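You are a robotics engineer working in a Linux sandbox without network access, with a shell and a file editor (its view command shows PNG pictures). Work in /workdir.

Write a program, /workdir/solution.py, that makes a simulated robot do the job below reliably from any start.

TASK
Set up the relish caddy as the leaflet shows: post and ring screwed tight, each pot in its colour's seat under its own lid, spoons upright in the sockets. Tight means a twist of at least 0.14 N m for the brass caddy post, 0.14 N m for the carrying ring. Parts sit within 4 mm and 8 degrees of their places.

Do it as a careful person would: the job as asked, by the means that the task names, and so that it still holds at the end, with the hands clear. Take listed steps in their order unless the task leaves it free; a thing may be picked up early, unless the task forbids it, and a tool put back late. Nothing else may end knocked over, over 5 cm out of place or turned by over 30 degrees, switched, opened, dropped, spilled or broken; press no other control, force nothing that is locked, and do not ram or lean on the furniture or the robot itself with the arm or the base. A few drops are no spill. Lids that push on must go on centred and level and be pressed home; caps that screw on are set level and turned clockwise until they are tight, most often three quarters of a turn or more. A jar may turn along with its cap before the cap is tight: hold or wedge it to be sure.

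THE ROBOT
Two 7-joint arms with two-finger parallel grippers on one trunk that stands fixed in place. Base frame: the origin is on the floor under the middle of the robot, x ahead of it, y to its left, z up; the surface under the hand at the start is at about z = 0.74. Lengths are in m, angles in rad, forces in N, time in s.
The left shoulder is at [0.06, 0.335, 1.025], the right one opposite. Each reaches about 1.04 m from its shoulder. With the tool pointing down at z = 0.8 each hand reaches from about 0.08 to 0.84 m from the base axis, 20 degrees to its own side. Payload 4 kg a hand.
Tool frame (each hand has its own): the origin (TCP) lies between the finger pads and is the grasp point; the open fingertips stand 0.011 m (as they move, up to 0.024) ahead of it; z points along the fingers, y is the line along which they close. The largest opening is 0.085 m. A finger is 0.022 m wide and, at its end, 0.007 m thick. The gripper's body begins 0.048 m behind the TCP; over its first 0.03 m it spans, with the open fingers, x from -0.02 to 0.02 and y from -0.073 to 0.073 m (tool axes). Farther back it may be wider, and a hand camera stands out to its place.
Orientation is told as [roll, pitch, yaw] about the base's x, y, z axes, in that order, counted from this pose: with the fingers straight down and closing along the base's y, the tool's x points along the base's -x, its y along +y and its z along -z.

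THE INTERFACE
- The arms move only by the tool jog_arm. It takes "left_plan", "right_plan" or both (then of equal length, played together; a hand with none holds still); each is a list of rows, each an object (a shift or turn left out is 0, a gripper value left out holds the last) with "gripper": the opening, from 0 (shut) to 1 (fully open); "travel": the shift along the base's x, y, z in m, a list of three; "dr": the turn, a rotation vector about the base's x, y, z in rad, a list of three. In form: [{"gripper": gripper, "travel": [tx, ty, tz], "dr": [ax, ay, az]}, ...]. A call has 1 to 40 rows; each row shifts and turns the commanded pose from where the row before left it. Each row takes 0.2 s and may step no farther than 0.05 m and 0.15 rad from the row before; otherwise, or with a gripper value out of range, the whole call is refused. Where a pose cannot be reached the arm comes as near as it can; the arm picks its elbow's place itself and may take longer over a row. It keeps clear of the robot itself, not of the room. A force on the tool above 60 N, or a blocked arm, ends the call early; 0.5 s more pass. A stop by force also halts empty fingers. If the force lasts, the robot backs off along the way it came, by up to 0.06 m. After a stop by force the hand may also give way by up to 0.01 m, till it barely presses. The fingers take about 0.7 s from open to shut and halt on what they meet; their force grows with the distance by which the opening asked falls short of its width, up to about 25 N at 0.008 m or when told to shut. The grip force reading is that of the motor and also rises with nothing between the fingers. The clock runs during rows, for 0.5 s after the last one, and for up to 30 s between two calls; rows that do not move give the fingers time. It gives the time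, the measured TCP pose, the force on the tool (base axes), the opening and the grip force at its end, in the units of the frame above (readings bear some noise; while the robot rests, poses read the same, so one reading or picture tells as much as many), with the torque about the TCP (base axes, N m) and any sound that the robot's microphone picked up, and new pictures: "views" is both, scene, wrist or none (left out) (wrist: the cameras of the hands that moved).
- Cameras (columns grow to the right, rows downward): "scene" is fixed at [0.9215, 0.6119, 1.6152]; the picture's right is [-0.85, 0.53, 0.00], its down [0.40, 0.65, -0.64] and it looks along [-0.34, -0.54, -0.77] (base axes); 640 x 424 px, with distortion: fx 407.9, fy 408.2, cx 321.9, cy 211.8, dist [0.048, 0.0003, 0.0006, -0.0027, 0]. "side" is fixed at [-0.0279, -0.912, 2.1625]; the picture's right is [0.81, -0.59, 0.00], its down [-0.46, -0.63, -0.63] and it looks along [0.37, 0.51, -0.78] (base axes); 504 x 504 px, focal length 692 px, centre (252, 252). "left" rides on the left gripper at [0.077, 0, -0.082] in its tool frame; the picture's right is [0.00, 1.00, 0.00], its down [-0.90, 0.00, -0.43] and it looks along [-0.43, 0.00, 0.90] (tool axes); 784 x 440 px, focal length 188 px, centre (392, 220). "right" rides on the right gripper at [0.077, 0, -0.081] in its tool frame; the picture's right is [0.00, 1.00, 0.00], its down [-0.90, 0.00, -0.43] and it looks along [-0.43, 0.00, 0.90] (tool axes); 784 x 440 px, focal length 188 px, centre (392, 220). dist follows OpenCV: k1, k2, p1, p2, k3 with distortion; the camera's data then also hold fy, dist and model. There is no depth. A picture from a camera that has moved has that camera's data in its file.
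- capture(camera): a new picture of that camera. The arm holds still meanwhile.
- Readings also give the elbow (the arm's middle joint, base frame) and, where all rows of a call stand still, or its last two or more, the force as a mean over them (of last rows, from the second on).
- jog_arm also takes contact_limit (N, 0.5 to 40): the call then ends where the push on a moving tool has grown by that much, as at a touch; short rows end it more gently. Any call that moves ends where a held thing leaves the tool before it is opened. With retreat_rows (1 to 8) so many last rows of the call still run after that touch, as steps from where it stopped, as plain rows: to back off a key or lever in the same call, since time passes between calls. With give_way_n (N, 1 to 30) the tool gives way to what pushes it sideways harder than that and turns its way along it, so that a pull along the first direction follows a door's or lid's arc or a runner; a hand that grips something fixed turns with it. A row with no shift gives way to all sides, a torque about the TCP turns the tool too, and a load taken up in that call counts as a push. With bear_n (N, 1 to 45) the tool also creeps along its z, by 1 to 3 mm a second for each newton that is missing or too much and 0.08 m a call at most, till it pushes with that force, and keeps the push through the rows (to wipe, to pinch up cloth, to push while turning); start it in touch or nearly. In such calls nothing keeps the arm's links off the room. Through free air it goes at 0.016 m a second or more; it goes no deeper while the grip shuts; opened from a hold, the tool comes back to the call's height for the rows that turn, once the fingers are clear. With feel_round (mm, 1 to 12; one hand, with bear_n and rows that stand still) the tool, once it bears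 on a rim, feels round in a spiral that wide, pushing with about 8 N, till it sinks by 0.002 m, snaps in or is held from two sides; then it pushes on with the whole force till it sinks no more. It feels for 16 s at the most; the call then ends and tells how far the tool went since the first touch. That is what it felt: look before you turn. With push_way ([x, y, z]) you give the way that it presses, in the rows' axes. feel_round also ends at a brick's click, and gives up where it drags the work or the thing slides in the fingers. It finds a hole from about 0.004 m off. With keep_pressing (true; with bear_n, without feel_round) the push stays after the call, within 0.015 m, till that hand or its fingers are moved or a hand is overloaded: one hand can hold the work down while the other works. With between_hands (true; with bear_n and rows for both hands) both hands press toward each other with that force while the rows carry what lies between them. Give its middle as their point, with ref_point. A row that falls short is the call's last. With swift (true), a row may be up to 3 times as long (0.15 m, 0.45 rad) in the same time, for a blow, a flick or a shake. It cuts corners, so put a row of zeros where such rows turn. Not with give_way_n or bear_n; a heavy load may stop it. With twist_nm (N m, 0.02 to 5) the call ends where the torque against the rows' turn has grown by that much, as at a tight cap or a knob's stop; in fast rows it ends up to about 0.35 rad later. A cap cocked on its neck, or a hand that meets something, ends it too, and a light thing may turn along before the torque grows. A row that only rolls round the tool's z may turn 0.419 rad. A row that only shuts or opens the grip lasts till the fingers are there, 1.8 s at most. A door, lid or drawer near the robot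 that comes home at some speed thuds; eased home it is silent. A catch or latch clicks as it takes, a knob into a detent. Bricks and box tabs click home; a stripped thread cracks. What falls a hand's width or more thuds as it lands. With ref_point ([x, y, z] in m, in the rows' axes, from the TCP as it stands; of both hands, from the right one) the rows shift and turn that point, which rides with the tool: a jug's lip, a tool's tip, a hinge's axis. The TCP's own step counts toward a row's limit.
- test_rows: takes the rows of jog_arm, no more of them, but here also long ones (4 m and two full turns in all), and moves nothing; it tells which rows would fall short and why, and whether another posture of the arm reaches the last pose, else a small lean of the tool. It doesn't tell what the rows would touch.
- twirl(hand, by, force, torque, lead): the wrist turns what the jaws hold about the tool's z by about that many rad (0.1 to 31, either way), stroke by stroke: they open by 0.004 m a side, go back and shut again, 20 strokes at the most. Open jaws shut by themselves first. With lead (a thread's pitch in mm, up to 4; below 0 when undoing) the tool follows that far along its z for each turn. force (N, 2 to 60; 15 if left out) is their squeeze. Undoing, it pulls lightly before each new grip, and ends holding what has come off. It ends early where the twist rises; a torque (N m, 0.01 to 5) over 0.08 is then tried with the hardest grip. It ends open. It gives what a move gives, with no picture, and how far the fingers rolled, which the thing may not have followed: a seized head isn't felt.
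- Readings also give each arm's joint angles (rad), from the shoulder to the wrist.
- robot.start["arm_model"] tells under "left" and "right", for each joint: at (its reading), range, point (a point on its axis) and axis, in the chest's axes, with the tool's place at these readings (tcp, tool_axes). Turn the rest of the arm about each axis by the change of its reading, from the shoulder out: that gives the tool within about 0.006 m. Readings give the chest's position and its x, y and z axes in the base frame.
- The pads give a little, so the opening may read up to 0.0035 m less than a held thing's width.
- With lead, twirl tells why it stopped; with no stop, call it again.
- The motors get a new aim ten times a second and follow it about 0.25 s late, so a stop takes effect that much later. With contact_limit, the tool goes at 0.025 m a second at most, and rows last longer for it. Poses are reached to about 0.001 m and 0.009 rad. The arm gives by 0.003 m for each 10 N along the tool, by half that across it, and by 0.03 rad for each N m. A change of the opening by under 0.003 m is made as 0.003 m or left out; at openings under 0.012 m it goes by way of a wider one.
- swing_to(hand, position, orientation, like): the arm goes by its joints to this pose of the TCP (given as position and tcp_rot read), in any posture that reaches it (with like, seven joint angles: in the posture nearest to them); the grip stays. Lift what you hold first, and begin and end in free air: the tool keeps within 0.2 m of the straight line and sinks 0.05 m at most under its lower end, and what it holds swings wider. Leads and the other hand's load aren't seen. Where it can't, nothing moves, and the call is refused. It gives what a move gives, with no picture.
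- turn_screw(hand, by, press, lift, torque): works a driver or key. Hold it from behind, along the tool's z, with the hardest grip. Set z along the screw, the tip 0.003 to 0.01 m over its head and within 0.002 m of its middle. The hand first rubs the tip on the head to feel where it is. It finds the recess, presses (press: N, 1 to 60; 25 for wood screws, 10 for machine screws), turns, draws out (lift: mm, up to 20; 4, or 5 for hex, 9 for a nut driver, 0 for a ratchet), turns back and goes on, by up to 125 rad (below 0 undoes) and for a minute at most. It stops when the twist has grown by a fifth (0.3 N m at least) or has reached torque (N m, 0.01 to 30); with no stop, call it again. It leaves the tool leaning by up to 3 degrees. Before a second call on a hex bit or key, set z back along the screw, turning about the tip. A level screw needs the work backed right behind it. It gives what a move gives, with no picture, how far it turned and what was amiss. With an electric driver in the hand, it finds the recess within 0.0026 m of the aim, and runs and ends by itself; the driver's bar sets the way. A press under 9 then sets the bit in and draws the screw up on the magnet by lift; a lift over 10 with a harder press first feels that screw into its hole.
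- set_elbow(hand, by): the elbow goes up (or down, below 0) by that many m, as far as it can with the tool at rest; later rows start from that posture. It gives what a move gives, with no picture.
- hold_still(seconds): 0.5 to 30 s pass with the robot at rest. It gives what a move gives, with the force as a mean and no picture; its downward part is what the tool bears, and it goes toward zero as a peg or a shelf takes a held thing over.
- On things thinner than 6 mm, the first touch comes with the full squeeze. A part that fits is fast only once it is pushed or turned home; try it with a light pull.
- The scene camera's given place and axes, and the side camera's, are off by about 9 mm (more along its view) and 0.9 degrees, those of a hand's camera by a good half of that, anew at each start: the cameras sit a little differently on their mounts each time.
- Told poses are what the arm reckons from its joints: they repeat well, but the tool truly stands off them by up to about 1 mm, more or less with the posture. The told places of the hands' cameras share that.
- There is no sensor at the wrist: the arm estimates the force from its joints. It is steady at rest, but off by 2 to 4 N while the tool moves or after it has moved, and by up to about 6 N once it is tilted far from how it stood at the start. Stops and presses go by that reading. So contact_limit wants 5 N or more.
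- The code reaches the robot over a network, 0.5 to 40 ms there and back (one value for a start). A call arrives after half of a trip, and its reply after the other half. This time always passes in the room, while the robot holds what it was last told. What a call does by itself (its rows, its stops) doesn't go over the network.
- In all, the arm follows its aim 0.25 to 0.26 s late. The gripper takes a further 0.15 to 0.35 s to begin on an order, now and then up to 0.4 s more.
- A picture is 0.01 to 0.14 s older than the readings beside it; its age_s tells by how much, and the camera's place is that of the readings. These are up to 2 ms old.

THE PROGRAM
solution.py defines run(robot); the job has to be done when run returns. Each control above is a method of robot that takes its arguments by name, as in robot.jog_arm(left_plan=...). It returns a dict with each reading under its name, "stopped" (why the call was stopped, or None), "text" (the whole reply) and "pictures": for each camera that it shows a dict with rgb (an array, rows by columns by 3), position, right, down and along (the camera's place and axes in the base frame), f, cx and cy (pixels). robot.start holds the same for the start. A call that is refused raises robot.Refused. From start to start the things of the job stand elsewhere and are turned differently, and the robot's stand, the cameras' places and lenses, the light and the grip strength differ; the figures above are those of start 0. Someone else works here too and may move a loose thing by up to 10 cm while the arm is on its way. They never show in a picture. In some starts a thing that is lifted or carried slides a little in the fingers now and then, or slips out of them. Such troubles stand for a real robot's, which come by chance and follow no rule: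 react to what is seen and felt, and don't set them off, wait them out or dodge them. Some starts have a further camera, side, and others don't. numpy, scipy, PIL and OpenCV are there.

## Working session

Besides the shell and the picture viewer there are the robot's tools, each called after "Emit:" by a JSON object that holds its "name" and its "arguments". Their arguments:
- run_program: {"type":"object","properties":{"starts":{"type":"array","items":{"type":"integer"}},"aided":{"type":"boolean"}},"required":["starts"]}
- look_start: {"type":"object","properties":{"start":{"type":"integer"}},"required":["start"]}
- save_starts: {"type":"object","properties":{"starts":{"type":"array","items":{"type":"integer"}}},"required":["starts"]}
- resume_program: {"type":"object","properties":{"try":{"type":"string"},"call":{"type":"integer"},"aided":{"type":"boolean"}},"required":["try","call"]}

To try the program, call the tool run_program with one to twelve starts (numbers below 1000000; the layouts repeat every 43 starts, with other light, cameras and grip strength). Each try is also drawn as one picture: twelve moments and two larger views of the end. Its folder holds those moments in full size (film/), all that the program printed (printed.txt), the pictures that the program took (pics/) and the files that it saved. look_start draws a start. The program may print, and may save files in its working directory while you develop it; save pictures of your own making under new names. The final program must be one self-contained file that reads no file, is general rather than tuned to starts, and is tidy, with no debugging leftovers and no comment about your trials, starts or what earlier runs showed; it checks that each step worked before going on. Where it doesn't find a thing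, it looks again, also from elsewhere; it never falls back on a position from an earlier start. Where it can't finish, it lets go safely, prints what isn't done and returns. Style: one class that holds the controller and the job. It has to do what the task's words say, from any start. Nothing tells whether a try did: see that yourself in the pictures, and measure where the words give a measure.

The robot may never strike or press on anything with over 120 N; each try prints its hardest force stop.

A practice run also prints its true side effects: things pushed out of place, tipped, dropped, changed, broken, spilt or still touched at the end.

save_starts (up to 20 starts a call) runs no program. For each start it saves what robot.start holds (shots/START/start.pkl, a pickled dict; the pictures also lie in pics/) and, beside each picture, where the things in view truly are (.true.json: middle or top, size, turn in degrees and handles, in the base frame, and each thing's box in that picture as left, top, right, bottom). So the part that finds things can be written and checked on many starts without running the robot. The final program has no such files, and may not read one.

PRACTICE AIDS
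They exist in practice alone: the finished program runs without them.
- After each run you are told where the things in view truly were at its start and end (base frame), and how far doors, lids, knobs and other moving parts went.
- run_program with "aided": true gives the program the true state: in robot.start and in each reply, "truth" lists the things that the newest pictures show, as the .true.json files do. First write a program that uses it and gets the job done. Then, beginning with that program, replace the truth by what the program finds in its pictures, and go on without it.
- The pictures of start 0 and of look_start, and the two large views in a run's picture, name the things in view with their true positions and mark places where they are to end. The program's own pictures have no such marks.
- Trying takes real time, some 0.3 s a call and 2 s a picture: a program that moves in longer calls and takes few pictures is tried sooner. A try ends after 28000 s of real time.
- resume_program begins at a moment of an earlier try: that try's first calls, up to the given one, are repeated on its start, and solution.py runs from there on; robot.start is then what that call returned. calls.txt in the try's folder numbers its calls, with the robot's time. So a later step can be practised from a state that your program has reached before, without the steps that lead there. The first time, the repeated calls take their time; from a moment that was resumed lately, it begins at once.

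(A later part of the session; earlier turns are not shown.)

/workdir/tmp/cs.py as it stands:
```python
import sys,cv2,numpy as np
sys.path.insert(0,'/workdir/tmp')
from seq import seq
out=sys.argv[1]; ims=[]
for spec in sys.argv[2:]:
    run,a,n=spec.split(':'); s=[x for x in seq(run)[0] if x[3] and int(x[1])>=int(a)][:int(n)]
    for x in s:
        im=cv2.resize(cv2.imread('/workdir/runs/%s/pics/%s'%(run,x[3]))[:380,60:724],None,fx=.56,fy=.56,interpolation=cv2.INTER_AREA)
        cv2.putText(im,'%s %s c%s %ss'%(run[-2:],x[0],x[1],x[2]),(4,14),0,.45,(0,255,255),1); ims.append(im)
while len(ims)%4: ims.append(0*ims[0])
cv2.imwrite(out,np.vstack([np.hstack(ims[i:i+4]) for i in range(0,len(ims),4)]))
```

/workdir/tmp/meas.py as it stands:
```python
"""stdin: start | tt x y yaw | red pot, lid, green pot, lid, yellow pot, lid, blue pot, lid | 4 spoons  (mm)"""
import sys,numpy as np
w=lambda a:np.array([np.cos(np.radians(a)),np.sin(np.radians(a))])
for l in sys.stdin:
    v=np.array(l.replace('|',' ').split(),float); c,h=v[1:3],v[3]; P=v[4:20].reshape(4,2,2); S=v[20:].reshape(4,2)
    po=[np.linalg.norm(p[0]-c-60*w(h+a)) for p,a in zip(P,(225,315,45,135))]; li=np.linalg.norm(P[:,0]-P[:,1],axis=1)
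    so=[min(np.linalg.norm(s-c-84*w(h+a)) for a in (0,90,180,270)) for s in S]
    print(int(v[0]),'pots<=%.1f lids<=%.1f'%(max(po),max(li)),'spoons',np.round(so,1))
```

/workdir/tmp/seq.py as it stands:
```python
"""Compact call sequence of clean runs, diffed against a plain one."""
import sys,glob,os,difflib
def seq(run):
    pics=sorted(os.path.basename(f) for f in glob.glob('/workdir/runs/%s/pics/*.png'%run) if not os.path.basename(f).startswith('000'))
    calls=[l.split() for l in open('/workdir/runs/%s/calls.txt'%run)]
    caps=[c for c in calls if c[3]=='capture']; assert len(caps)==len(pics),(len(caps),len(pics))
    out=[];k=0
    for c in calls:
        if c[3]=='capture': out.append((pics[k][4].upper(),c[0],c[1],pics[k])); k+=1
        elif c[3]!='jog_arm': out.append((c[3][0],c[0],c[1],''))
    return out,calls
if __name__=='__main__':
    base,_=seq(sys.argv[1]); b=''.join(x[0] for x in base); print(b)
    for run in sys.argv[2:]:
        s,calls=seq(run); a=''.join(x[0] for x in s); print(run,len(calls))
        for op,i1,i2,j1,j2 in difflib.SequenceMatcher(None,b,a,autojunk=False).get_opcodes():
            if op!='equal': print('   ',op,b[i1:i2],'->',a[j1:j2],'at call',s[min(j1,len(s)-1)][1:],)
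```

View /workdir/tmp/a.png

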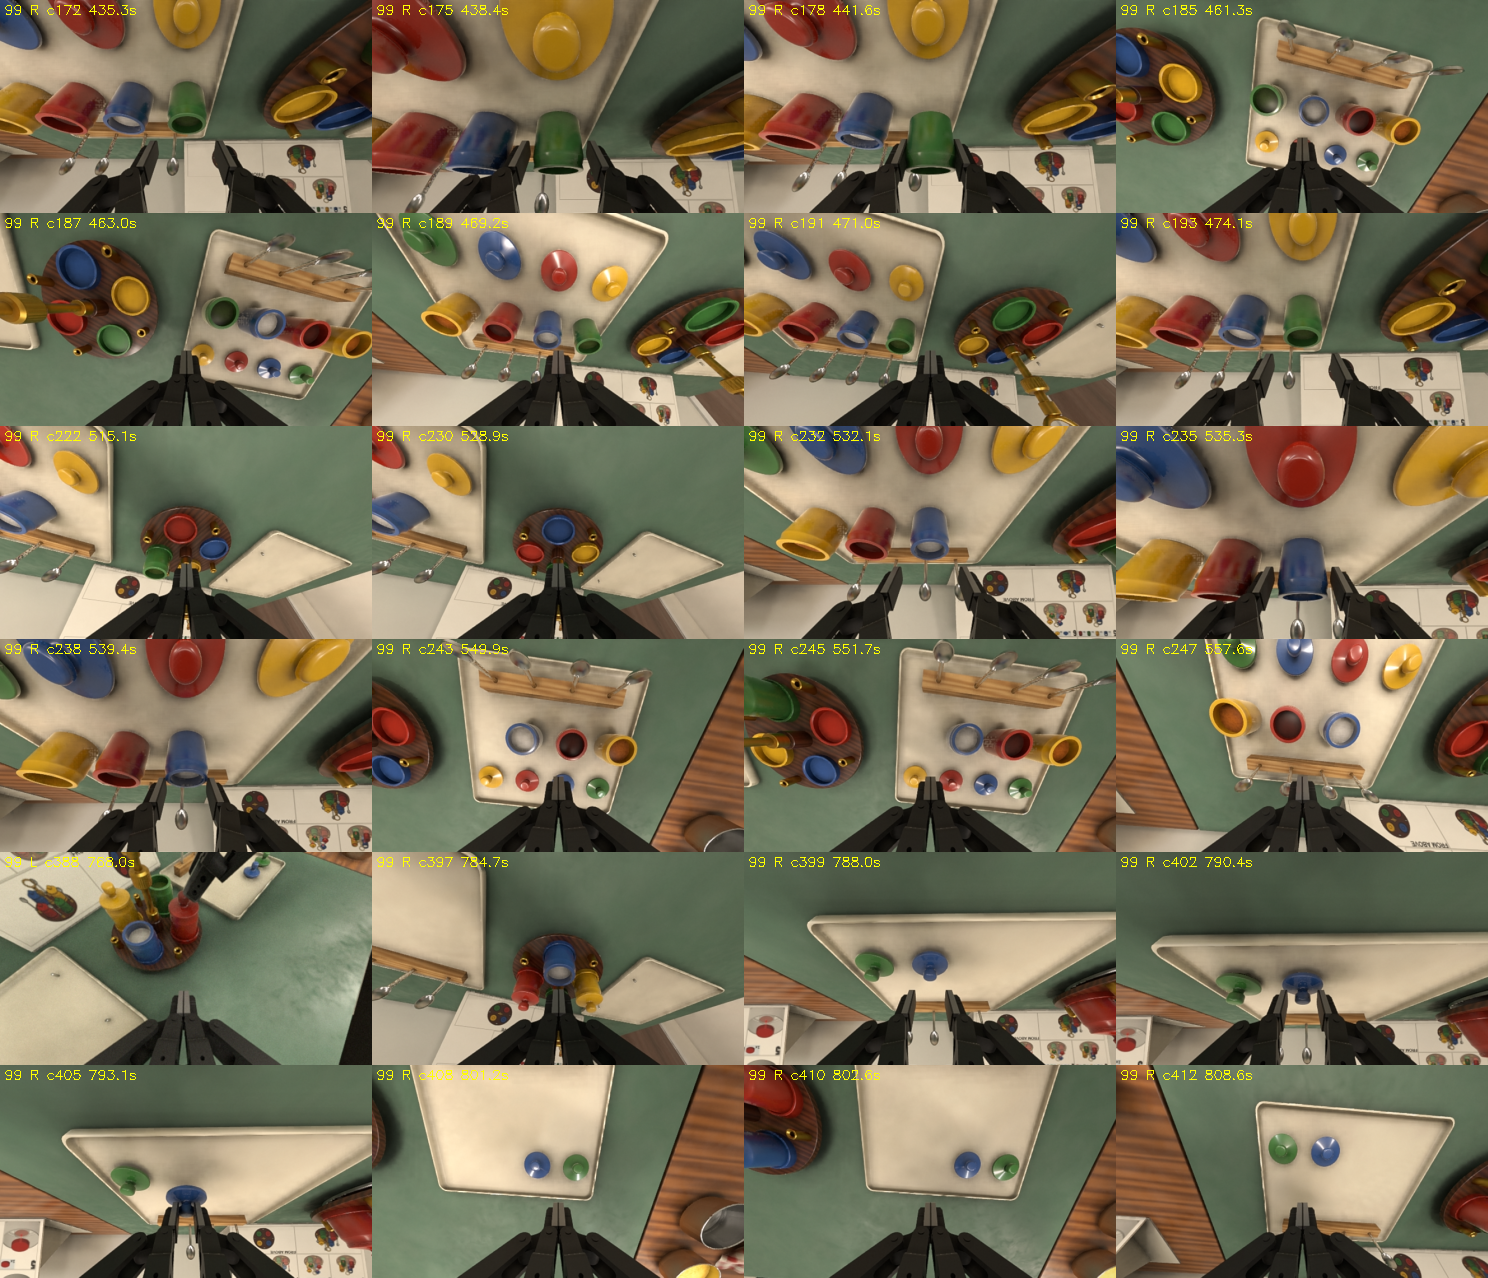

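Emit:
{"name": "run_program", "arguments": {"starts": [105,106,107,108,109,153,111,112,113,157,124]}}

```text
start 105: the program ran to its end; ended at 1025 s after 545 calls; force stops 0; side effects: none; picture: runs/043_start105/film.png
truly, at the start (base frame, m): caddy foot middle [0.594, 0.135, 0.773], turned 154.0 degrees; caddy turntable middle [0.601, 0.462, 0.761], turned -53.0 degrees; red relish pot middle [0.63, -0.198, 0.771], turned -90.0 degrees; red pot lid middle [0.54, -0.122, 0.759], turned -90.0 degrees; green relish pot middle [0.63, -0.046, 0.771], turned -90.0 degrees; green pot lid middle [0.54, -0.274, 0.759], turned -90.0 degrees; yellow relish pot middle [0.63, -0.274, 0.771], turned -90.0 degrees; yellow pot lid middle [0.54, -0.046, 0.759], turned -90.0 degrees; blue relish pot middle [0.63, -0.122, 0.771], turned -90.0 degrees; blue pot lid middle [0.54, -0.198, 0.759], turned -90.0 degrees; relish spoon middle [0.712, -0.07, 0.793], turned -90.0 degrees; relish spoon middle [0.712, -0.13, 0.793], turned -90.0 degrees; relish spoon middle [0.712, -0.19, 0.793], turned -90.0 degrees; relish spoon middle [0.712, -0.25, 0.793], turned -90.0 degrees; brass caddy post middle [0.68, 0.314, 0.791], turned -88.0 degrees; carrying ring middle [0.531, 0.309, 0.771], turned -88.0 degrees
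truly, at the end (base frame, m): caddy foot middle [0.594, 0.135, 0.773], turned 153.0 degrees; caddy turntable middle [0.594, 0.135, 0.777], turned 160.0 degrees; red relish pot middle [0.649, 0.16, 0.795], turned 112.0 degrees; red pot lid middle [0.65, 0.159, 0.831], turned 112.0 degrees; green relish pot middle [0.569, 0.19, 0.795], turned -159.0 degrees; green pot lid middle [0.57, 0.19, 0.831], turned -159.0 degrees; yellow relish pot middle [0.539, 0.11, 0.795], turned -66.0 degrees; yellow pot lid middle [0.54, 0.111, 0.831], turned -65.0 degrees; blue relish pot middle [0.619, 0.08, 0.795], turned 24.0 degrees; blue pot lid middle [0.618, 0.079, 0.831], turned 24.0 degrees; relish spoon middle [0.514, 0.16, 0.817], turned -144.0 degrees; relish spoon middle [0.622, 0.217, 0.817], turned 127.0 degrees; relish spoon middle [0.674, 0.109, 0.817], turned 43.0 degrees; relish spoon middle [0.565, 0.056, 0.817], turned -44.0 degrees; brass caddy post middle [0.594, 0.135, 0.843], turned 171.0 degrees; carrying ring middle [0.594, 0.135, 0.909], turned 108.0 degrees
The caddy is set up.

start 106: the program ran to its end; ended at 1005 s after 530 calls; force stops 0; side effects: none; picture: runs/043_start106/film.png
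truly, at the start (base frame, m): caddy foot middle [0.671, 0.138, 0.773], turned 28.0 degrees; caddy turntable middle [0.615, 0.465, 0.761], turned -55.0 degrees; red relish pot middle [0.631, -0.21, 0.771], turned -92.0 degrees; red pot lid middle [0.544, -0.131, 0.759], turned -92.0 degrees; green relish pot middle [0.636, -0.058, 0.771], turned -92.0 degrees; green pot lid middle [0.539, -0.283, 0.759], turned -92.0 degrees; yellow relish pot middle [0.629, -0.286, 0.771], turned -92.0 degrees; yellow pot lid middle [0.547, -0.055, 0.759], turned -92.0 degrees; blue relish pot middle [0.634, -0.134, 0.771], turned -92.0 degrees; blue pot lid middle [0.541, -0.207, 0.759], turned -92.0 degrees; relish spoon middle [0.718, -0.085, 0.793], turned -92.0 degrees; relish spoon middle [0.716, -0.145, 0.793], turned -92.0 degrees; relish spoon middle [0.714, -0.205, 0.793], turned -92.0 degrees; relish spoon middle [0.712, -0.265, 0.793], turned -92.0 degrees; brass caddy post middle [0.69, 0.315, 0.791], turned -90.0 degrees; carrying ring middle [0.54, 0.315, 0.771], turned -90.0 degrees
truly, at the end (base frame, m): caddy foot middle [0.671, 0.138, 0.773], turned 27.0 degrees; caddy turntable middle [0.671, 0.138, 0.777], turned 157.0 degrees; red relish pot middle [0.728, 0.16, 0.795], turned 105.0 degrees; red pot lid middle [0.728, 0.159, 0.831], turned 106.0 degrees; green relish pot middle [0.65, 0.194, 0.795], turned -165.0 degrees; green pot lid middle [0.651, 0.194, 0.831], turned -164.0 degrees; yellow relish pot middle [0.615, 0.116, 0.795], turned -70.0 degrees; yellow pot lid middle [0.615, 0.117, 0.831], turned -69.0 degrees; blue relish pot middle [0.693, 0.081, 0.795], turned 19.0 degrees; blue pot lid middle [0.692, 0.081, 0.831], turned 19.0 degrees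; relish spoon middle [0.593, 0.168, 0.817], turned -147.0 degrees; relish spoon middle [0.701, 0.216, 0.817], turned 123.0 degrees; relish spoon middle [0.751, 0.107, 0.817], turned 33.0 degrees; relish spoon middle [0.641, 0.061, 0.817], turned -49.0 degrees; brass caddy post middle [0.671, 0.138, 0.843], turned 170.0 degrees; carrying ring middle [0.671, 0.138, 0.909], turned 104.0 degrees
The caddy is set up.

start 107: the program ran to its end; ended at 1067 s after 566 calls; force stops 0; side effects: none; picture: runs/043_start107/film.png
truly, at the start (base frame, m): caddy foot middle [0.683, 0.135, 0.773], turned 137.0 degrees; caddy turntable middle [0.669, 0.495, 0.761], turned -55.0 degrees; red relish pot middle [0.682, -0.199, 0.771], turned -87.0 degrees; red pot lid middle [0.589, -0.127, 0.759], turned -87.0 degrees; green relish pot middle [0.675, -0.047, 0.771], turned -87.0 degrees; green pot lid middle [0.596, -0.279, 0.759], turned -87.0 degrees; yellow relish pot middle [0.686, -0.275, 0.771], turned -87.0 degrees; yellow pot lid middle [0.585, -0.051, 0.759], turned -87.0 degrees; blue relish pot middle [0.679, -0.123, 0.771], turned -87.0 degrees; blue pot lid middle [0.592, -0.203, 0.759], turned -87.0 degrees; relish spoon middle [0.758, -0.067, 0.793], turned -87.0 degrees; relish spoon middle [0.761, -0.127, 0.793], turned -87.0 degrees; relish spoon middle [0.764, -0.187, 0.793], turned -87.0 degrees; relish spoon middle [0.767, -0.247, 0.793], turned -87.0 degrees; brass caddy post middle [0.745, 0.345, 0.791], turned -90.0 degrees; carrying ring middle [0.595, 0.344, 0.771], turned -90.0 degrees
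truly, at the end (base frame, m): caddy foot middle [0.683, 0.135, 0.773], turned 137.0 degrees; caddy turntable middle [0.684, 0.135, 0.777], turned 156.0 degrees; red relish pot middle [0.741, 0.156, 0.795], turned 111.0 degrees; red pot lid middle [0.741, 0.155, 0.831], turned 111.0 degrees; green relish pot middle [0.663, 0.192, 0.795], turned -160.0 degrees; green pot lid middle [0.664, 0.191, 0.831], turned -157.0 degrees; yellow relish pot middle [0.627, 0.115, 0.795], turned -62.0 degrees; yellow pot lid middle [0.628, 0.115, 0.831], turned -66.0 degrees; blue relish pot middle [0.704, 0.078, 0.795], turned 22.0 degrees; blue pot lid middle [0.704, 0.077, 0.831], turned 22.0 degrees; relish spoon middle [0.604, 0.168, 0.817], turned -148.0 degrees; relish spoon middle [0.715, 0.213, 0.817], turned 145.0 degrees; relish spoon middle [0.759, 0.098, 0.817], turned 45.0 degrees; relish spoon middle [0.648, 0.057, 0.817], turned -45.0 degrees; brass caddy post middle [0.683, 0.135, 0.843], turned 170.0 degrees; carrying ring middle [0.683, 0.135, 0.909], turned 108.0 degrees
The caddy is set up.

start 108: the program ran to its end; ended at 1142 s after 610 calls; force stops 0; side effects: none; picture: runs/043_start108/film.png
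truly, at the start (base frame, m): caddy foot middle [0.629, 0.167, 0.773], turned -9.0 degrees; caddy turntable middle [0.594, 0.494, 0.761], turned -51.0 degrees; red relish pot middle [0.63, -0.148, 0.771], turned -90.0 degrees; red pot lid middle [0.54, -0.072, 0.759], turned -90.0 degrees; green relish pot middle [0.63, 0.004, 0.771], turned -90.0 degrees; green pot lid middle [0.54, -0.224, 0.759], turned -90.0 degrees; yellow relish pot middle [0.63, -0.224, 0.771], turned -90.0 degrees; yellow pot lid middle [0.54, 0.004, 0.759], turned -90.0 degrees; blue relish pot middle [0.63, -0.072, 0.771], turned -90.0 degrees; blue pot lid middle [0.54, -0.148, 0.759], turned -90.0 degrees; relish spoon middle [0.712, -0.02, 0.793], turned -90.0 degrees; relish spoon middle [0.712, -0.08, 0.793], turned -90.0 degrees; relish spoon middle [0.712, -0.14, 0.793], turned -90.0 degrees; relish spoon middle [0.712, -0.2, 0.793], turned -90.0 degrees; brass caddy post middle [0.68, 0.35, 0.791], turned -86.0 degrees; carrying ring middle [0.531, 0.339, 0.771], turned -86.0 degrees
truly, at the end (base frame, m): caddy foot middle [0.571, 0.165, 0.773], turned -6.0 degrees; caddy turntable middle [0.571, 0.165, 0.777], turned 163.0 degrees; red relish pot middle [0.625, 0.192, 0.795], turned 115.0 degrees; red pot lid middle [0.626, 0.192, 0.831], turned 116.0 degrees; green relish pot middle [0.544, 0.219, 0.795], turned -149.0 degrees; green pot lid middle [0.545, 0.219, 0.831], turned -156.0 degrees; yellow relish pot middle [0.517, 0.137, 0.795], turned -63.0 degrees; yellow pot lid middle [0.518, 0.138, 0.831], turned -62.0 degrees; blue relish pot middle [0.598, 0.111, 0.795], turned 27.0 degrees; blue pot lid middle [0.598, 0.11, 0.831], turned 28.0 degrees; relish spoon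 middle [0.49, 0.186, 0.817], turned -141.0 degrees; relish spoon middle [0.593, 0.244, 0.817], turned 129.0 degrees; relish spoon middle [0.65, 0.143, 0.817], turned 46.0 degrees; relish spoon middle [0.546, 0.084, 0.817], turned -41.0 degrees; brass caddy post middle [0.571, 0.165, 0.843], turned 170.0 degrees; carrying ring middle [0.571, 0.165, 0.909], turned 108.0 degrees
The caddy is set up.

start 109: the program ran to its end; ended at 1059 s after 568 calls; force stops 0; side effects: none; picture: runs/043_start109/film.png
truly, at the start (base frame, m): caddy foot middle [0.686, 0.143, 0.773], turned -82.0 degrees; caddy turntable middle [0.67, 0.455, 0.761], turned -55.0 degrees; red relish pot middle [0.68, -0.217, 0.771], turned -90.0 degrees; red pot lid middle [0.59, -0.14, 0.759], turned -90.0 degrees; green relish pot middle [0.681, -0.065, 0.771], turned -90.0 degrees; green pot lid middle [0.59, -0.292, 0.759], turned -90.0 degrees; yellow relish pot middle [0.68, -0.293, 0.771], turned -90.0 degrees; yellow pot lid middle [0.591, -0.064, 0.759], turned -90.0 degrees; blue relish pot middle [0.68, -0.141, 0.771], turned -90.0 degrees; blue pot lid middle [0.59, -0.216, 0.759], turned -90.0 degrees; relish spoon middle [0.763, -0.089, 0.793], turned -90.0 degrees; relish spoon middle [0.763, -0.149, 0.793], turned -90.0 degrees; relish spoon middle [0.762, -0.209, 0.793], turned -90.0 degrees; relish spoon middle [0.762, -0.269, 0.793], turned -90.0 degrees; brass caddy post middle [0.744, 0.304, 0.791], turned -90.0 degrees; carrying ring middle [0.594, 0.305, 0.771], turned -90.0 degrees
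truly, at the end (base frame, m): caddy foot middle [0.699, 0.101, 0.773], turned -83.0 degrees; caddy turntable middle [0.7, 0.101, 0.777], turned 153.0 degrees; red relish pot middle [0.758, 0.118, 0.795], turned 105.0 degrees; red pot lid middle [0.758, 0.117, 0.831], turned 105.0 degrees; green relish pot middle [0.682, 0.158, 0.795], turned -162.0 degrees; green pot lid middle [0.683, 0.158, 0.831], turned -167.0 degrees; yellow relish pot middle [0.642, 0.083, 0.795], turned -73.0 degrees; yellow pot lid middle [0.643, 0.084, 0.831], turned -73.0 degrees; blue relish pot middle [0.717, 0.042, 0.795], turned 21.0 degrees; blue pot lid middle [0.717, 0.042, 0.831], turned 16.0 degrees; relish spoon middle [0.622, 0.139, 0.817], turned -151.0 degrees; relish spoon middle [0.736, 0.176, 0.817], turned 137.0 degrees; relish spoon middle [0.775, 0.062, 0.817], turned 35.0 degrees; relish spoon middle [0.659, 0.027, 0.817], turned -51.0 degrees; brass caddy post middle [0.699, 0.101, 0.843], turned 171.0 degrees; carrying ring middle [0.699, 0.101, 0.909], turned 114.0 degrees
The caddy is set up.

start 153: the program ran to its end; ended at 1035 s after 546 calls; force stops 0; side effects: none; picture: runs/043_start153/film.png
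truly, at the start (base frame, m): caddy foot middle [0.598, 0.232, 0.773], turned 155.0 degrees; caddy turntable middle [0.611, 0.555, 0.761], turned -56.0 degrees; red relish pot middle [0.63, -0.098, 0.771], turned -90.0 degrees; red pot lid middle [0.54, -0.022, 0.759], turned -90.0 degrees; green relish pot middle [0.63, 0.054, 0.771], turned -90.0 degrees; green pot lid middle [0.54, -0.174, 0.759], turned -90.0 degrees; yellow relish pot middle [0.63, -0.174, 0.771], turned -90.0 degrees; yellow pot lid middle [0.54, 0.054, 0.759], turned -90.0 degrees; blue relish pot middle [0.63, -0.022, 0.771], turned -90.0 degrees; blue pot lid middle [0.54, -0.098, 0.759], turned -90.0 degrees; relish spoon middle [0.712, 0.03, 0.793], turned -90.0 degrees; relish spoon middle [0.712, -0.03, 0.793], turned -90.0 degrees; relish spoon middle [0.712, -0.09, 0.793], turned -90.0 degrees; relish spoon middle [0.712, -0.15, 0.793], turned -90.0 degrees; brass caddy post middle [0.682, 0.403, 0.791], turned -91.0 degrees; carrying ring middle [0.532, 0.407, 0.771], turned -91.0 degrees
truly, at the end (base frame, m): caddy foot middle [0.598, 0.233, 0.773], turned 150.0 degrees; caddy turntable middle [0.599, 0.233, 0.777], turned 165.0 degrees; red relish pot middle [0.651, 0.263, 0.795], turned 117.0 degrees; red pot lid middle [0.652, 0.262, 0.831], turned 117.0 degrees; green relish pot middle [0.569, 0.286, 0.795], turned -154.0 degrees; green pot lid middle [0.57, 0.286, 0.831], turned -154.0 degrees; yellow relish pot middle [0.546, 0.204, 0.795], turned -60.0 degrees; yellow pot lid middle [0.547, 0.204, 0.831], turned -59.0 degrees; blue relish pot middle [0.628, 0.181, 0.795], turned 29.0 degrees; blue pot lid middle [0.628, 0.18, 0.831], turned 29.0 degrees; relish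 spoon middle [0.518, 0.258, 0.817], turned -139.0 degrees; relish spoon middle [0.618, 0.317, 0.817], turned 132.0 degrees; relish spoon middle [0.679, 0.209, 0.817], turned 49.0 degrees; relish spoon middle [0.58, 0.154, 0.817], turned -38.0 degrees; brass caddy post middle [0.598, 0.233, 0.843], turned 164.0 degrees; carrying ring middle [0.598, 0.233, 0.909], turned 104.0 degrees
The caddy is set up.

start 111: the program ran to its end; ended at 1032 s after 538 calls; force stops 0; side effects: none; picture: runs/043_start111/film.png
truly, at the start (base frame, m): caddy foot middle [0.639, 0.138, 0.773], turned -107.0 degrees; caddy turntable middle [0.593, 0.467, 0.761], turned -49.0 degrees; red relish pot middle [0.634, -0.202, 0.771], turned -90.0 degrees; red pot lid middle [0.544, -0.126, 0.759], turned -90.0 degrees; green relish pot middle [0.634, -0.05, 0.771], turned -90.0 degrees; green pot lid middle [0.544, -0.278, 0.759], turned -90.0 degrees; yellow relish pot middle [0.634, -0.278, 0.771], turned -90.0 degrees; yellow pot lid middle [0.544, -0.05, 0.759], turned -90.0 degrees; blue relish pot middle [0.634, -0.126, 0.771], turned -90.0 degrees; blue pot lid middle [0.544, -0.202, 0.759], turned -90.0 degrees; relish spoon middle [0.716, -0.074, 0.793], turned -90.0 degrees; relish spoon middle [0.716, -0.134, 0.793], turned -90.0 degrees; relish spoon middle [0.716, -0.194, 0.793], turned -90.0 degrees; relish spoon middle [0.716, -0.254, 0.793], turned -90.0 degrees; brass caddy post middle [0.683, 0.326, 0.791], turned -84.0 degrees; carrying ring middle [0.534, 0.31, 0.771], turned -84.0 degrees
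truly, at the end (base frame, m): caddy foot middle [0.639, 0.138, 0.773], turned -108.0 degrees; caddy turntable middle [0.639, 0.138, 0.777], turned 158.0 degrees; red relish pot middle [0.695, 0.161, 0.795], turned 114.0 degrees; red pot lid middle [0.696, 0.161, 0.831], turned 110.0 degrees; green relish pot middle [0.616, 0.194, 0.795], turned -162.0 degrees; green pot lid middle [0.617, 0.194, 0.831], turned -161.0 degrees; yellow relish pot middle [0.583, 0.116, 0.795], turned -67.0 degrees; yellow pot lid middle [0.584, 0.116, 0.831], turned -67.0 degrees; blue relish pot middle [0.662, 0.082, 0.795], turned 22.0 degrees; blue pot lid middle [0.661, 0.082, 0.831], turned 23.0 degrees; relish spoon middle [0.558, 0.17, 0.817], turned -145.0 degrees; relish spoon middle [0.669, 0.219, 0.817], turned 124.0 degrees; relish spoon middle [0.718, 0.11, 0.817], turned 38.0 degrees; relish spoon middle [0.61, 0.062, 0.817], turned -45.0 degrees; brass caddy post middle [0.639, 0.138, 0.843], turned 175.0 degrees; carrying ring middle [0.639, 0.138, 0.909], turned 105.0 degrees
The caddy is set up.

start 112: the program ran to its end; ended at 1020 s after 538 calls; force stops 0; side effects: none; picture: runs/043_start112/film.png
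truly, at the start (base frame, m): caddy foot middle [0.589, 0.112, 0.773], turned 145.0 degrees; caddy turntable middle [0.615, 0.472, 0.761], turned -52.0 degrees; red relish pot middle [0.63, -0.198, 0.771], turned -90.0 degrees; red pot lid middle [0.54, -0.122, 0.759], turned -90.0 degrees; green relish pot middle [0.63, -0.046, 0.771], turned -90.0 degrees; green pot lid middle [0.54, -0.274, 0.759], turned -90.0 degrees; yellow relish pot middle [0.63, -0.274, 0.771], turned -90.0 degrees; yellow pot lid middle [0.54, -0.046, 0.759], turned -90.0 degrees; blue relish pot middle [0.63, -0.122, 0.771], turned -90.0 degrees; blue pot lid middle [0.54, -0.198, 0.759], turned -90.0 degrees; relish spoon middle [0.712, -0.07, 0.793], turned -90.0 degrees; relish spoon middle [0.712, -0.13, 0.793], turned -90.0 degrees; relish spoon middle [0.712, -0.19, 0.793], turned -90.0 degrees; relish spoon middle [0.712, -0.25, 0.793], turned -90.0 degrees; brass caddy post middle [0.696, 0.326, 0.791], turned -87.0 degrees; carrying ring middle [0.546, 0.319, 0.771], turned -87.0 degrees
truly, at the end (base frame, m): caddy foot middle [0.589, 0.112, 0.773], turned 143.0 degrees; caddy turntable middle [0.59, 0.112, 0.777], turned 160.0 degrees; red relish pot middle [0.645, 0.137, 0.795], turned 111.0 degrees; red pot lid middle [0.646, 0.136, 0.831], turned 112.0 degrees; green relish pot middle [0.566, 0.167, 0.795], turned -160.0 degrees; green pot lid middle [0.567, 0.166, 0.831], turned -159.0 degrees; yellow relish pot middle [0.534, 0.088, 0.795], turned -66.0 degrees; yellow pot lid middle [0.535, 0.089, 0.831], turned -65.0 degrees; blue relish pot middle [0.614, 0.057, 0.795], turned 23.0 degrees; blue pot lid middle [0.613, 0.056, 0.831], turned 24.0 degrees; relish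 spoon middle [0.514, 0.14, 0.817], turned -144.0 degrees; relish spoon middle [0.616, 0.192, 0.817], turned 126.0 degrees; relish spoon middle [0.67, 0.085, 0.817], turned 38.0 degrees; relish spoon middle [0.562, 0.035, 0.817], turned -45.0 degrees; brass caddy post middle [0.589, 0.112, 0.843], turned 170.0 degrees; carrying ring middle [0.589, 0.112, 0.909], turned 108.0 degrees
The caddy is set up.

start 113: the program ran to its end; ended at 1061 s after 559 calls; force stops 0; side effects: none; picture: runs/043_start113/film.png
truly, at the start (base frame, m): caddy foot middle [0.639, 0.089, 0.773], turned -154.0 degrees; caddy turntable middle [0.659, 0.445, 0.761], turned -52.0 degrees; red relish pot middle [0.68, -0.248, 0.771], turned -90.0 degrees; red pot lid middle [0.59, -0.172, 0.759], turned -90.0 degrees; green relish pot middle [0.68, -0.096, 0.771], turned -90.0 degrees; green pot lid middle [0.59, -0.324, 0.759], turned -90.0 degrees; yellow relish pot middle [0.68, -0.324, 0.771], turned -90.0 degrees; yellow pot lid middle [0.59, -0.096, 0.759], turned -90.0 degrees; blue relish pot middle [0.68, -0.172, 0.771], turned -90.0 degrees; blue pot lid middle [0.59, -0.248, 0.759], turned -90.0 degrees; relish spoon middle [0.762, -0.12, 0.793], turned -90.0 degrees; relish spoon middle [0.762, -0.18, 0.793], turned -90.0 degrees; relish spoon middle [0.762, -0.24, 0.793], turned -90.0 degrees; relish spoon middle [0.762, -0.3, 0.793], turned -90.0 degrees; brass caddy post middle [0.74, 0.299, 0.791], turned -87.0 degrees; carrying ring middle [0.59, 0.292, 0.771], turned -87.0 degrees
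truly, at the end (base frame, m): caddy foot middle [0.639, 0.09, 0.773], turned -154.0 degrees; caddy turntable middle [0.639, 0.089, 0.777], turned 155.0 degrees; red relish pot middle [0.696, 0.109, 0.795], turned 106.0 degrees; red pot lid middle [0.697, 0.108, 0.831], turned 108.0 degrees; green relish pot middle [0.619, 0.146, 0.795], turned -164.0 degrees; green pot lid middle [0.62, 0.146, 0.831], turned -164.0 degrees; yellow relish pot middle [0.582, 0.069, 0.795], turned -71.0 degrees; yellow pot lid middle [0.582, 0.07, 0.831], turned -70.0 degrees; blue relish pot middle [0.659, 0.032, 0.795], turned 18.0 degrees; blue pot lid middle [0.658, 0.031, 0.831], turned 19.0 degrees; relish spoon middle [0.564, 0.127, 0.817], turned -149.0 degrees; relish spoon middle [0.673, 0.168, 0.817], turned 121.0 degrees; relish spoon middle [0.716, 0.057, 0.817], turned 45.0 degrees; relish spoon middle [0.604, 0.012, 0.817], turned -49.0 degrees; brass caddy post middle [0.639, 0.09, 0.843], turned 170.0 degrees; carrying ring middle [0.639, 0.09, 0.909], turned 109.0 degrees
The caddy is set up.

start 157: the program ran to its end; ended at 1030 s after 523 calls; force stops 0; side effects: none; picture: runs/043_start157/film.png
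truly, at the start (base frame, m): caddy foot middle [0.611, 0.03, 0.773], turned -63.0 degrees; caddy turntable middle [0.654, 0.384, 0.761], turned -50.0 degrees; red relish pot middle [0.68, -0.298, 0.771], turned -90.0 degrees; red pot lid middle [0.59, -0.222, 0.759], turned -90.0 degrees; green relish pot middle [0.68, -0.146, 0.771], turned -90.0 degrees; green pot lid middle [0.59, -0.374, 0.759], turned -90.0 degrees; yellow relish pot middle [0.68, -0.374, 0.771], turned -90.0 degrees; yellow pot lid middle [0.59, -0.146, 0.759], turned -90.0 degrees; blue relish pot middle [0.68, -0.222, 0.771], turned -90.0 degrees; blue pot lid middle [0.59, -0.298, 0.759], turned -90.0 degrees; relish spoon middle [0.762, -0.17, 0.793], turned -90.0 degrees; relish spoon middle [0.762, -0.23, 0.793], turned -90.0 degrees; relish spoon middle [0.762, -0.29, 0.793], turned -90.0 degrees; relish spoon middle [0.762, -0.35, 0.793], turned -90.0 degrees; brass caddy post middle [0.743, 0.242, 0.791], turned -85.0 degrees; carrying ring middle [0.593, 0.228, 0.771], turned -85.0 degrees
truly, at the end (base frame, m): caddy foot middle [0.612, 0.031, 0.773], turned -67.0 degrees; caddy turntable middle [0.612, 0.031, 0.777], turned 153.0 degrees; red relish pot middle [0.67, 0.049, 0.795], turned 105.0 degrees; red pot lid middle [0.67, 0.048, 0.831], turned 106.0 degrees; green relish pot middle [0.594, 0.088, 0.795], turned -167.0 degrees; green pot lid middle [0.595, 0.088, 0.831], turned -166.0 degrees; yellow relish pot middle [0.554, 0.013, 0.795], turned -72.0 degrees; yellow pot lid middle [0.555, 0.014, 0.831], turned -72.0 degrees; blue relish pot middle [0.63, -0.027, 0.795], turned 17.0 degrees; blue pot lid middle [0.629, -0.028, 0.831], turned 17.0 degrees; relish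 spoon middle [0.535, 0.07, 0.817], turned -151.0 degrees; relish spoon middle [0.647, 0.106, 0.817], turned 128.0 degrees; relish spoon middle [0.688, -0.005, 0.817], turned 33.0 degrees; relish spoon middle [0.571, -0.045, 0.817], turned -52.0 degrees; brass caddy post middle [0.612, 0.031, 0.843], turned 172.0 degrees; carrying ring middle [0.612, 0.031, 0.909], turned 104.0 degrees
The caddy is set up.

start 124: the program ran to its end; ended at 1065 s after 571 calls; force stops 0; side effects: none; picture: runs/043_start124/film.png
truly, at the start (base frame, m): caddy foot middle [0.578, 0.073, 0.773], turned -125.0 degrees; caddy turntable middle [0.615, 0.44, 0.761], turned -54.0 degrees; red relish pot middle [0.629, -0.252, 0.771], turned -89.0 degrees; red pot lid middle [0.538, -0.177, 0.759], turned -89.0 degrees; green relish pot middle [0.627, -0.1, 0.771], turned -89.0 degrees; green pot lid middle [0.54, -0.329, 0.759], turned -89.0 degrees; yellow relish pot middle [0.63, -0.328, 0.771], turned -89.0 degrees; yellow pot lid middle [0.537, -0.101, 0.759], turned -89.0 degrees; blue relish pot middle [0.628, -0.176, 0.771], turned -89.0 degrees; blue pot lid middle [0.539, -0.253, 0.759], turned -89.0 degrees; relish spoon middle [0.71, -0.122, 0.793], turned -89.0 degrees; relish spoon middle [0.711, -0.182, 0.793], turned -89.0 degrees; relish spoon middle [0.711, -0.242, 0.793], turned -89.0 degrees; relish spoon middle [0.712, -0.302, 0.793], turned -89.0 degrees; brass caddy post middle [0.692, 0.291, 0.791], turned -89.0 degrees; carrying ring middle [0.542, 0.289, 0.771], turned -89.0 degrees
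truly, at the end (base frame, m): caddy foot middle [0.578, 0.074, 0.773], turned -130.0 degrees; caddy turntable middle [0.579, 0.074, 0.777], turned 157.0 degrees; red relish pot middle [0.635, 0.096, 0.795], turned 110.0 degrees; red pot lid middle [0.636, 0.095, 0.831], turned 111.0 degrees; green relish pot middle [0.557, 0.13, 0.795], turned -162.0 degrees; green pot lid middle [0.558, 0.129, 0.831], turned -161.0 degrees; yellow relish pot middle [0.522, 0.052, 0.795], turned -61.0 degrees; yellow pot lid middle [0.523, 0.053, 0.831], turned -68.0 degrees; blue relish pot middle [0.6, 0.017, 0.795], turned 22.0 degrees; blue pot lid middle [0.6, 0.017, 0.831], turned 23.0 degrees; relish spoon middle [0.504, 0.104, 0.817], turned -147.0 degrees; relish spoon middle [0.609, 0.15, 0.817], turned 125.0 degrees; relish spoon middle [0.658, 0.043, 0.817], turned 41.0 degrees; relish spoon middle [0.548, -0.002, 0.817], turned -45.0 degrees; brass caddy post middle [0.578, 0.074, 0.843], turned 166.0 degrees; carrying ring middle [0.578, 0.074, 0.909], turned 104.0 degrees
The caddy is set up.
```

```bash
cd /workdir; python3 tmp/seq.py 037_start73 $(cd runs; ls -d 043_*) | tail -n +2; python3 tmp/meas.py <<E
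105 | 594 135 160 | 649 160 650 159 569 190 570 190 539 110 540 111 619 80 618 79 | 514 160 622 217 674 109 565 56
106 | 671 138 157 | 728 160 728 159 650 194 651 194 615 116 615 117 693 81 692 81 | 593 168 701 216 751 107 641 61
107 | 684 135 156 | 741 156 741 155 663 192 664 191 627 115 628 115 704 78 704 77 | 604 168 715 213 759 98 648 57
108 | 571 165 163 | 625 192 626 192 544 219 545 219 517 137 518 138 598 111 598 110 | 490 186 593 244 650 143 546 84
109 | 700 101 153 | 758 118 758 117 682 158 683 158 642 83 643 84 717 42 717 42 | 622 139 736 176 775 62 659 27
153 | 599 233 165 | 651 263 652 262 569 286 570 286 546 204 547 204 628 181 628 180 | 518 258 618 317 679 209 580 154
111 | 639 138 158 | 695 161 696 161 616 194 617 194 583 116 584 116 662 82 661 82 | 558 170 669 219 718 110 610 62
112 | 590 112 160 | 645 137 646 136 566 167 567 166 534 88 535 89 614 57 613 56 | 514 140 616 192 670 85 562 35
113 | 639 89 155 | 696 109 697 108 619 146 620 146 582 69 582 70 659 32 658 31 | 564 127 673 168 716 57 604 12
157 | 612 31 153 | 670 49 670 48 594 88 595 88 554 13 555 14 630 -27 629 -28 | 535 70 647 106 688 -5 571 -45
124 | 579 74 157 | 635 96 636 95 557 130 558 129 522 52 523 53 600 17 600 17 | 504 104 609 150 658 43 548 -2
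E
```

```text
043_start105 545
043_start106 530
043_start107 566
    insert  -> LR at call ('227', '526.8', '264_left.png')
    insert  -> RRRRRRR at call ('418', '815.8', '463_right.png')
    insert  -> RL at call ('478', '905.7', '525_right.png')
043_start108 610
    insert  -> LLLLLLLLLLRLLLLLLLLLLLL at call ('20', '55.6', '027_left.png')
    insert  -> R at call ('223', '520.6', '261_right.png')
043_start109 568
    insert  -> LLLLLLLLLLLL at call ('20', '54.1', '026_left.png')
    insert  -> LR at call ('136', '311.6', '163_left.png')
043_start111 538
    insert  -> Lt at call ('91', '228.7', '115_left.png')
043_start112 538
    insert  -> R at call ('288', '610.7', '328_right.png')
043_start113 559
    insert  -> RRRRRRR at call ('239', '539.0', '277_right.png')
043_start124 571
    insert  -> RRRRRR at call ('222', '505.8', '258_right.png')
    insert  -> s at call ('297', '632.8', '')
    insert  -> LR at call ('494', '926.4', '541_left.png')
043_start153 546
    insert  -> LR at call ('185', '467.1', '221_left.png')
    insert  -> RL at call ('247', '560.9', '286_right.png')
043_start157 523
105 pots<=0.7 lids<=1.4 spoons [3.9 3.2 2.9 0.3]
106 pots<=1.5 lids<=1.0 spoons [2.9 2.9 3.2 2.8]
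107 pots<=1.8 lids<=1.4 spoons [3.5 3.4 3.3 2.2]
108 pots<=1.6 lids<=1.4 spoons [3.6 2.9 2.9 0.8]
109 pots<=2.5 lids<=1.4 spoons [3.2 2.1 0.9 3. ]
153 pots<=1.4 lids<=1.4 spoons [3.3 4.  2.5 3.5]
111 pots<=1.6 lids<=1.0 spoons [3.2 3.4 3.6 3.1]
112 pots<=2.1 lids<=1.4 spoons [3.  2.9 2.  2.1]
113 pots<=0.8 lids<=1.4 spoons [2.7 3.2 3.6 1. ]
157 pots<=1.1 lids<=1.4 spoons [2.3 3.1 2.4 3.1]
124 pots<=2.0 lids<=1.4 spoons [3.7 3.1 2.5 2.3]
```

```bash
cd /workdir; python3 tmp/cs.py tmp/a.png 043_start107:419:8 043_start113:246:8 043_start124:225:8;  python3 tmp/cs.py tmp/b.png 043_start108:20:32; grep -n -A14 '^424 ' runs/043_start107/calls.txt | head -20
```

```text
424:424 825.0 s capture
425-425 827.9 s jog_arm
426-426 827.9 s capture
427-427 828.8 s jog_arm
428-428 830.3 s jog_arm
429-429 830.3 s capture
430-430 831.5 s jog_arm
431-431 832.8 s jog_arm
432-432 832.9 s capture
433-433 837.9 s jog_arm
434-434 841.2 s jog_arm
435-435 841.2 s capture
436-436 841.3 s capture
437-437 843.6 s jog_arm
438-438 844.4 s jog_arm
```

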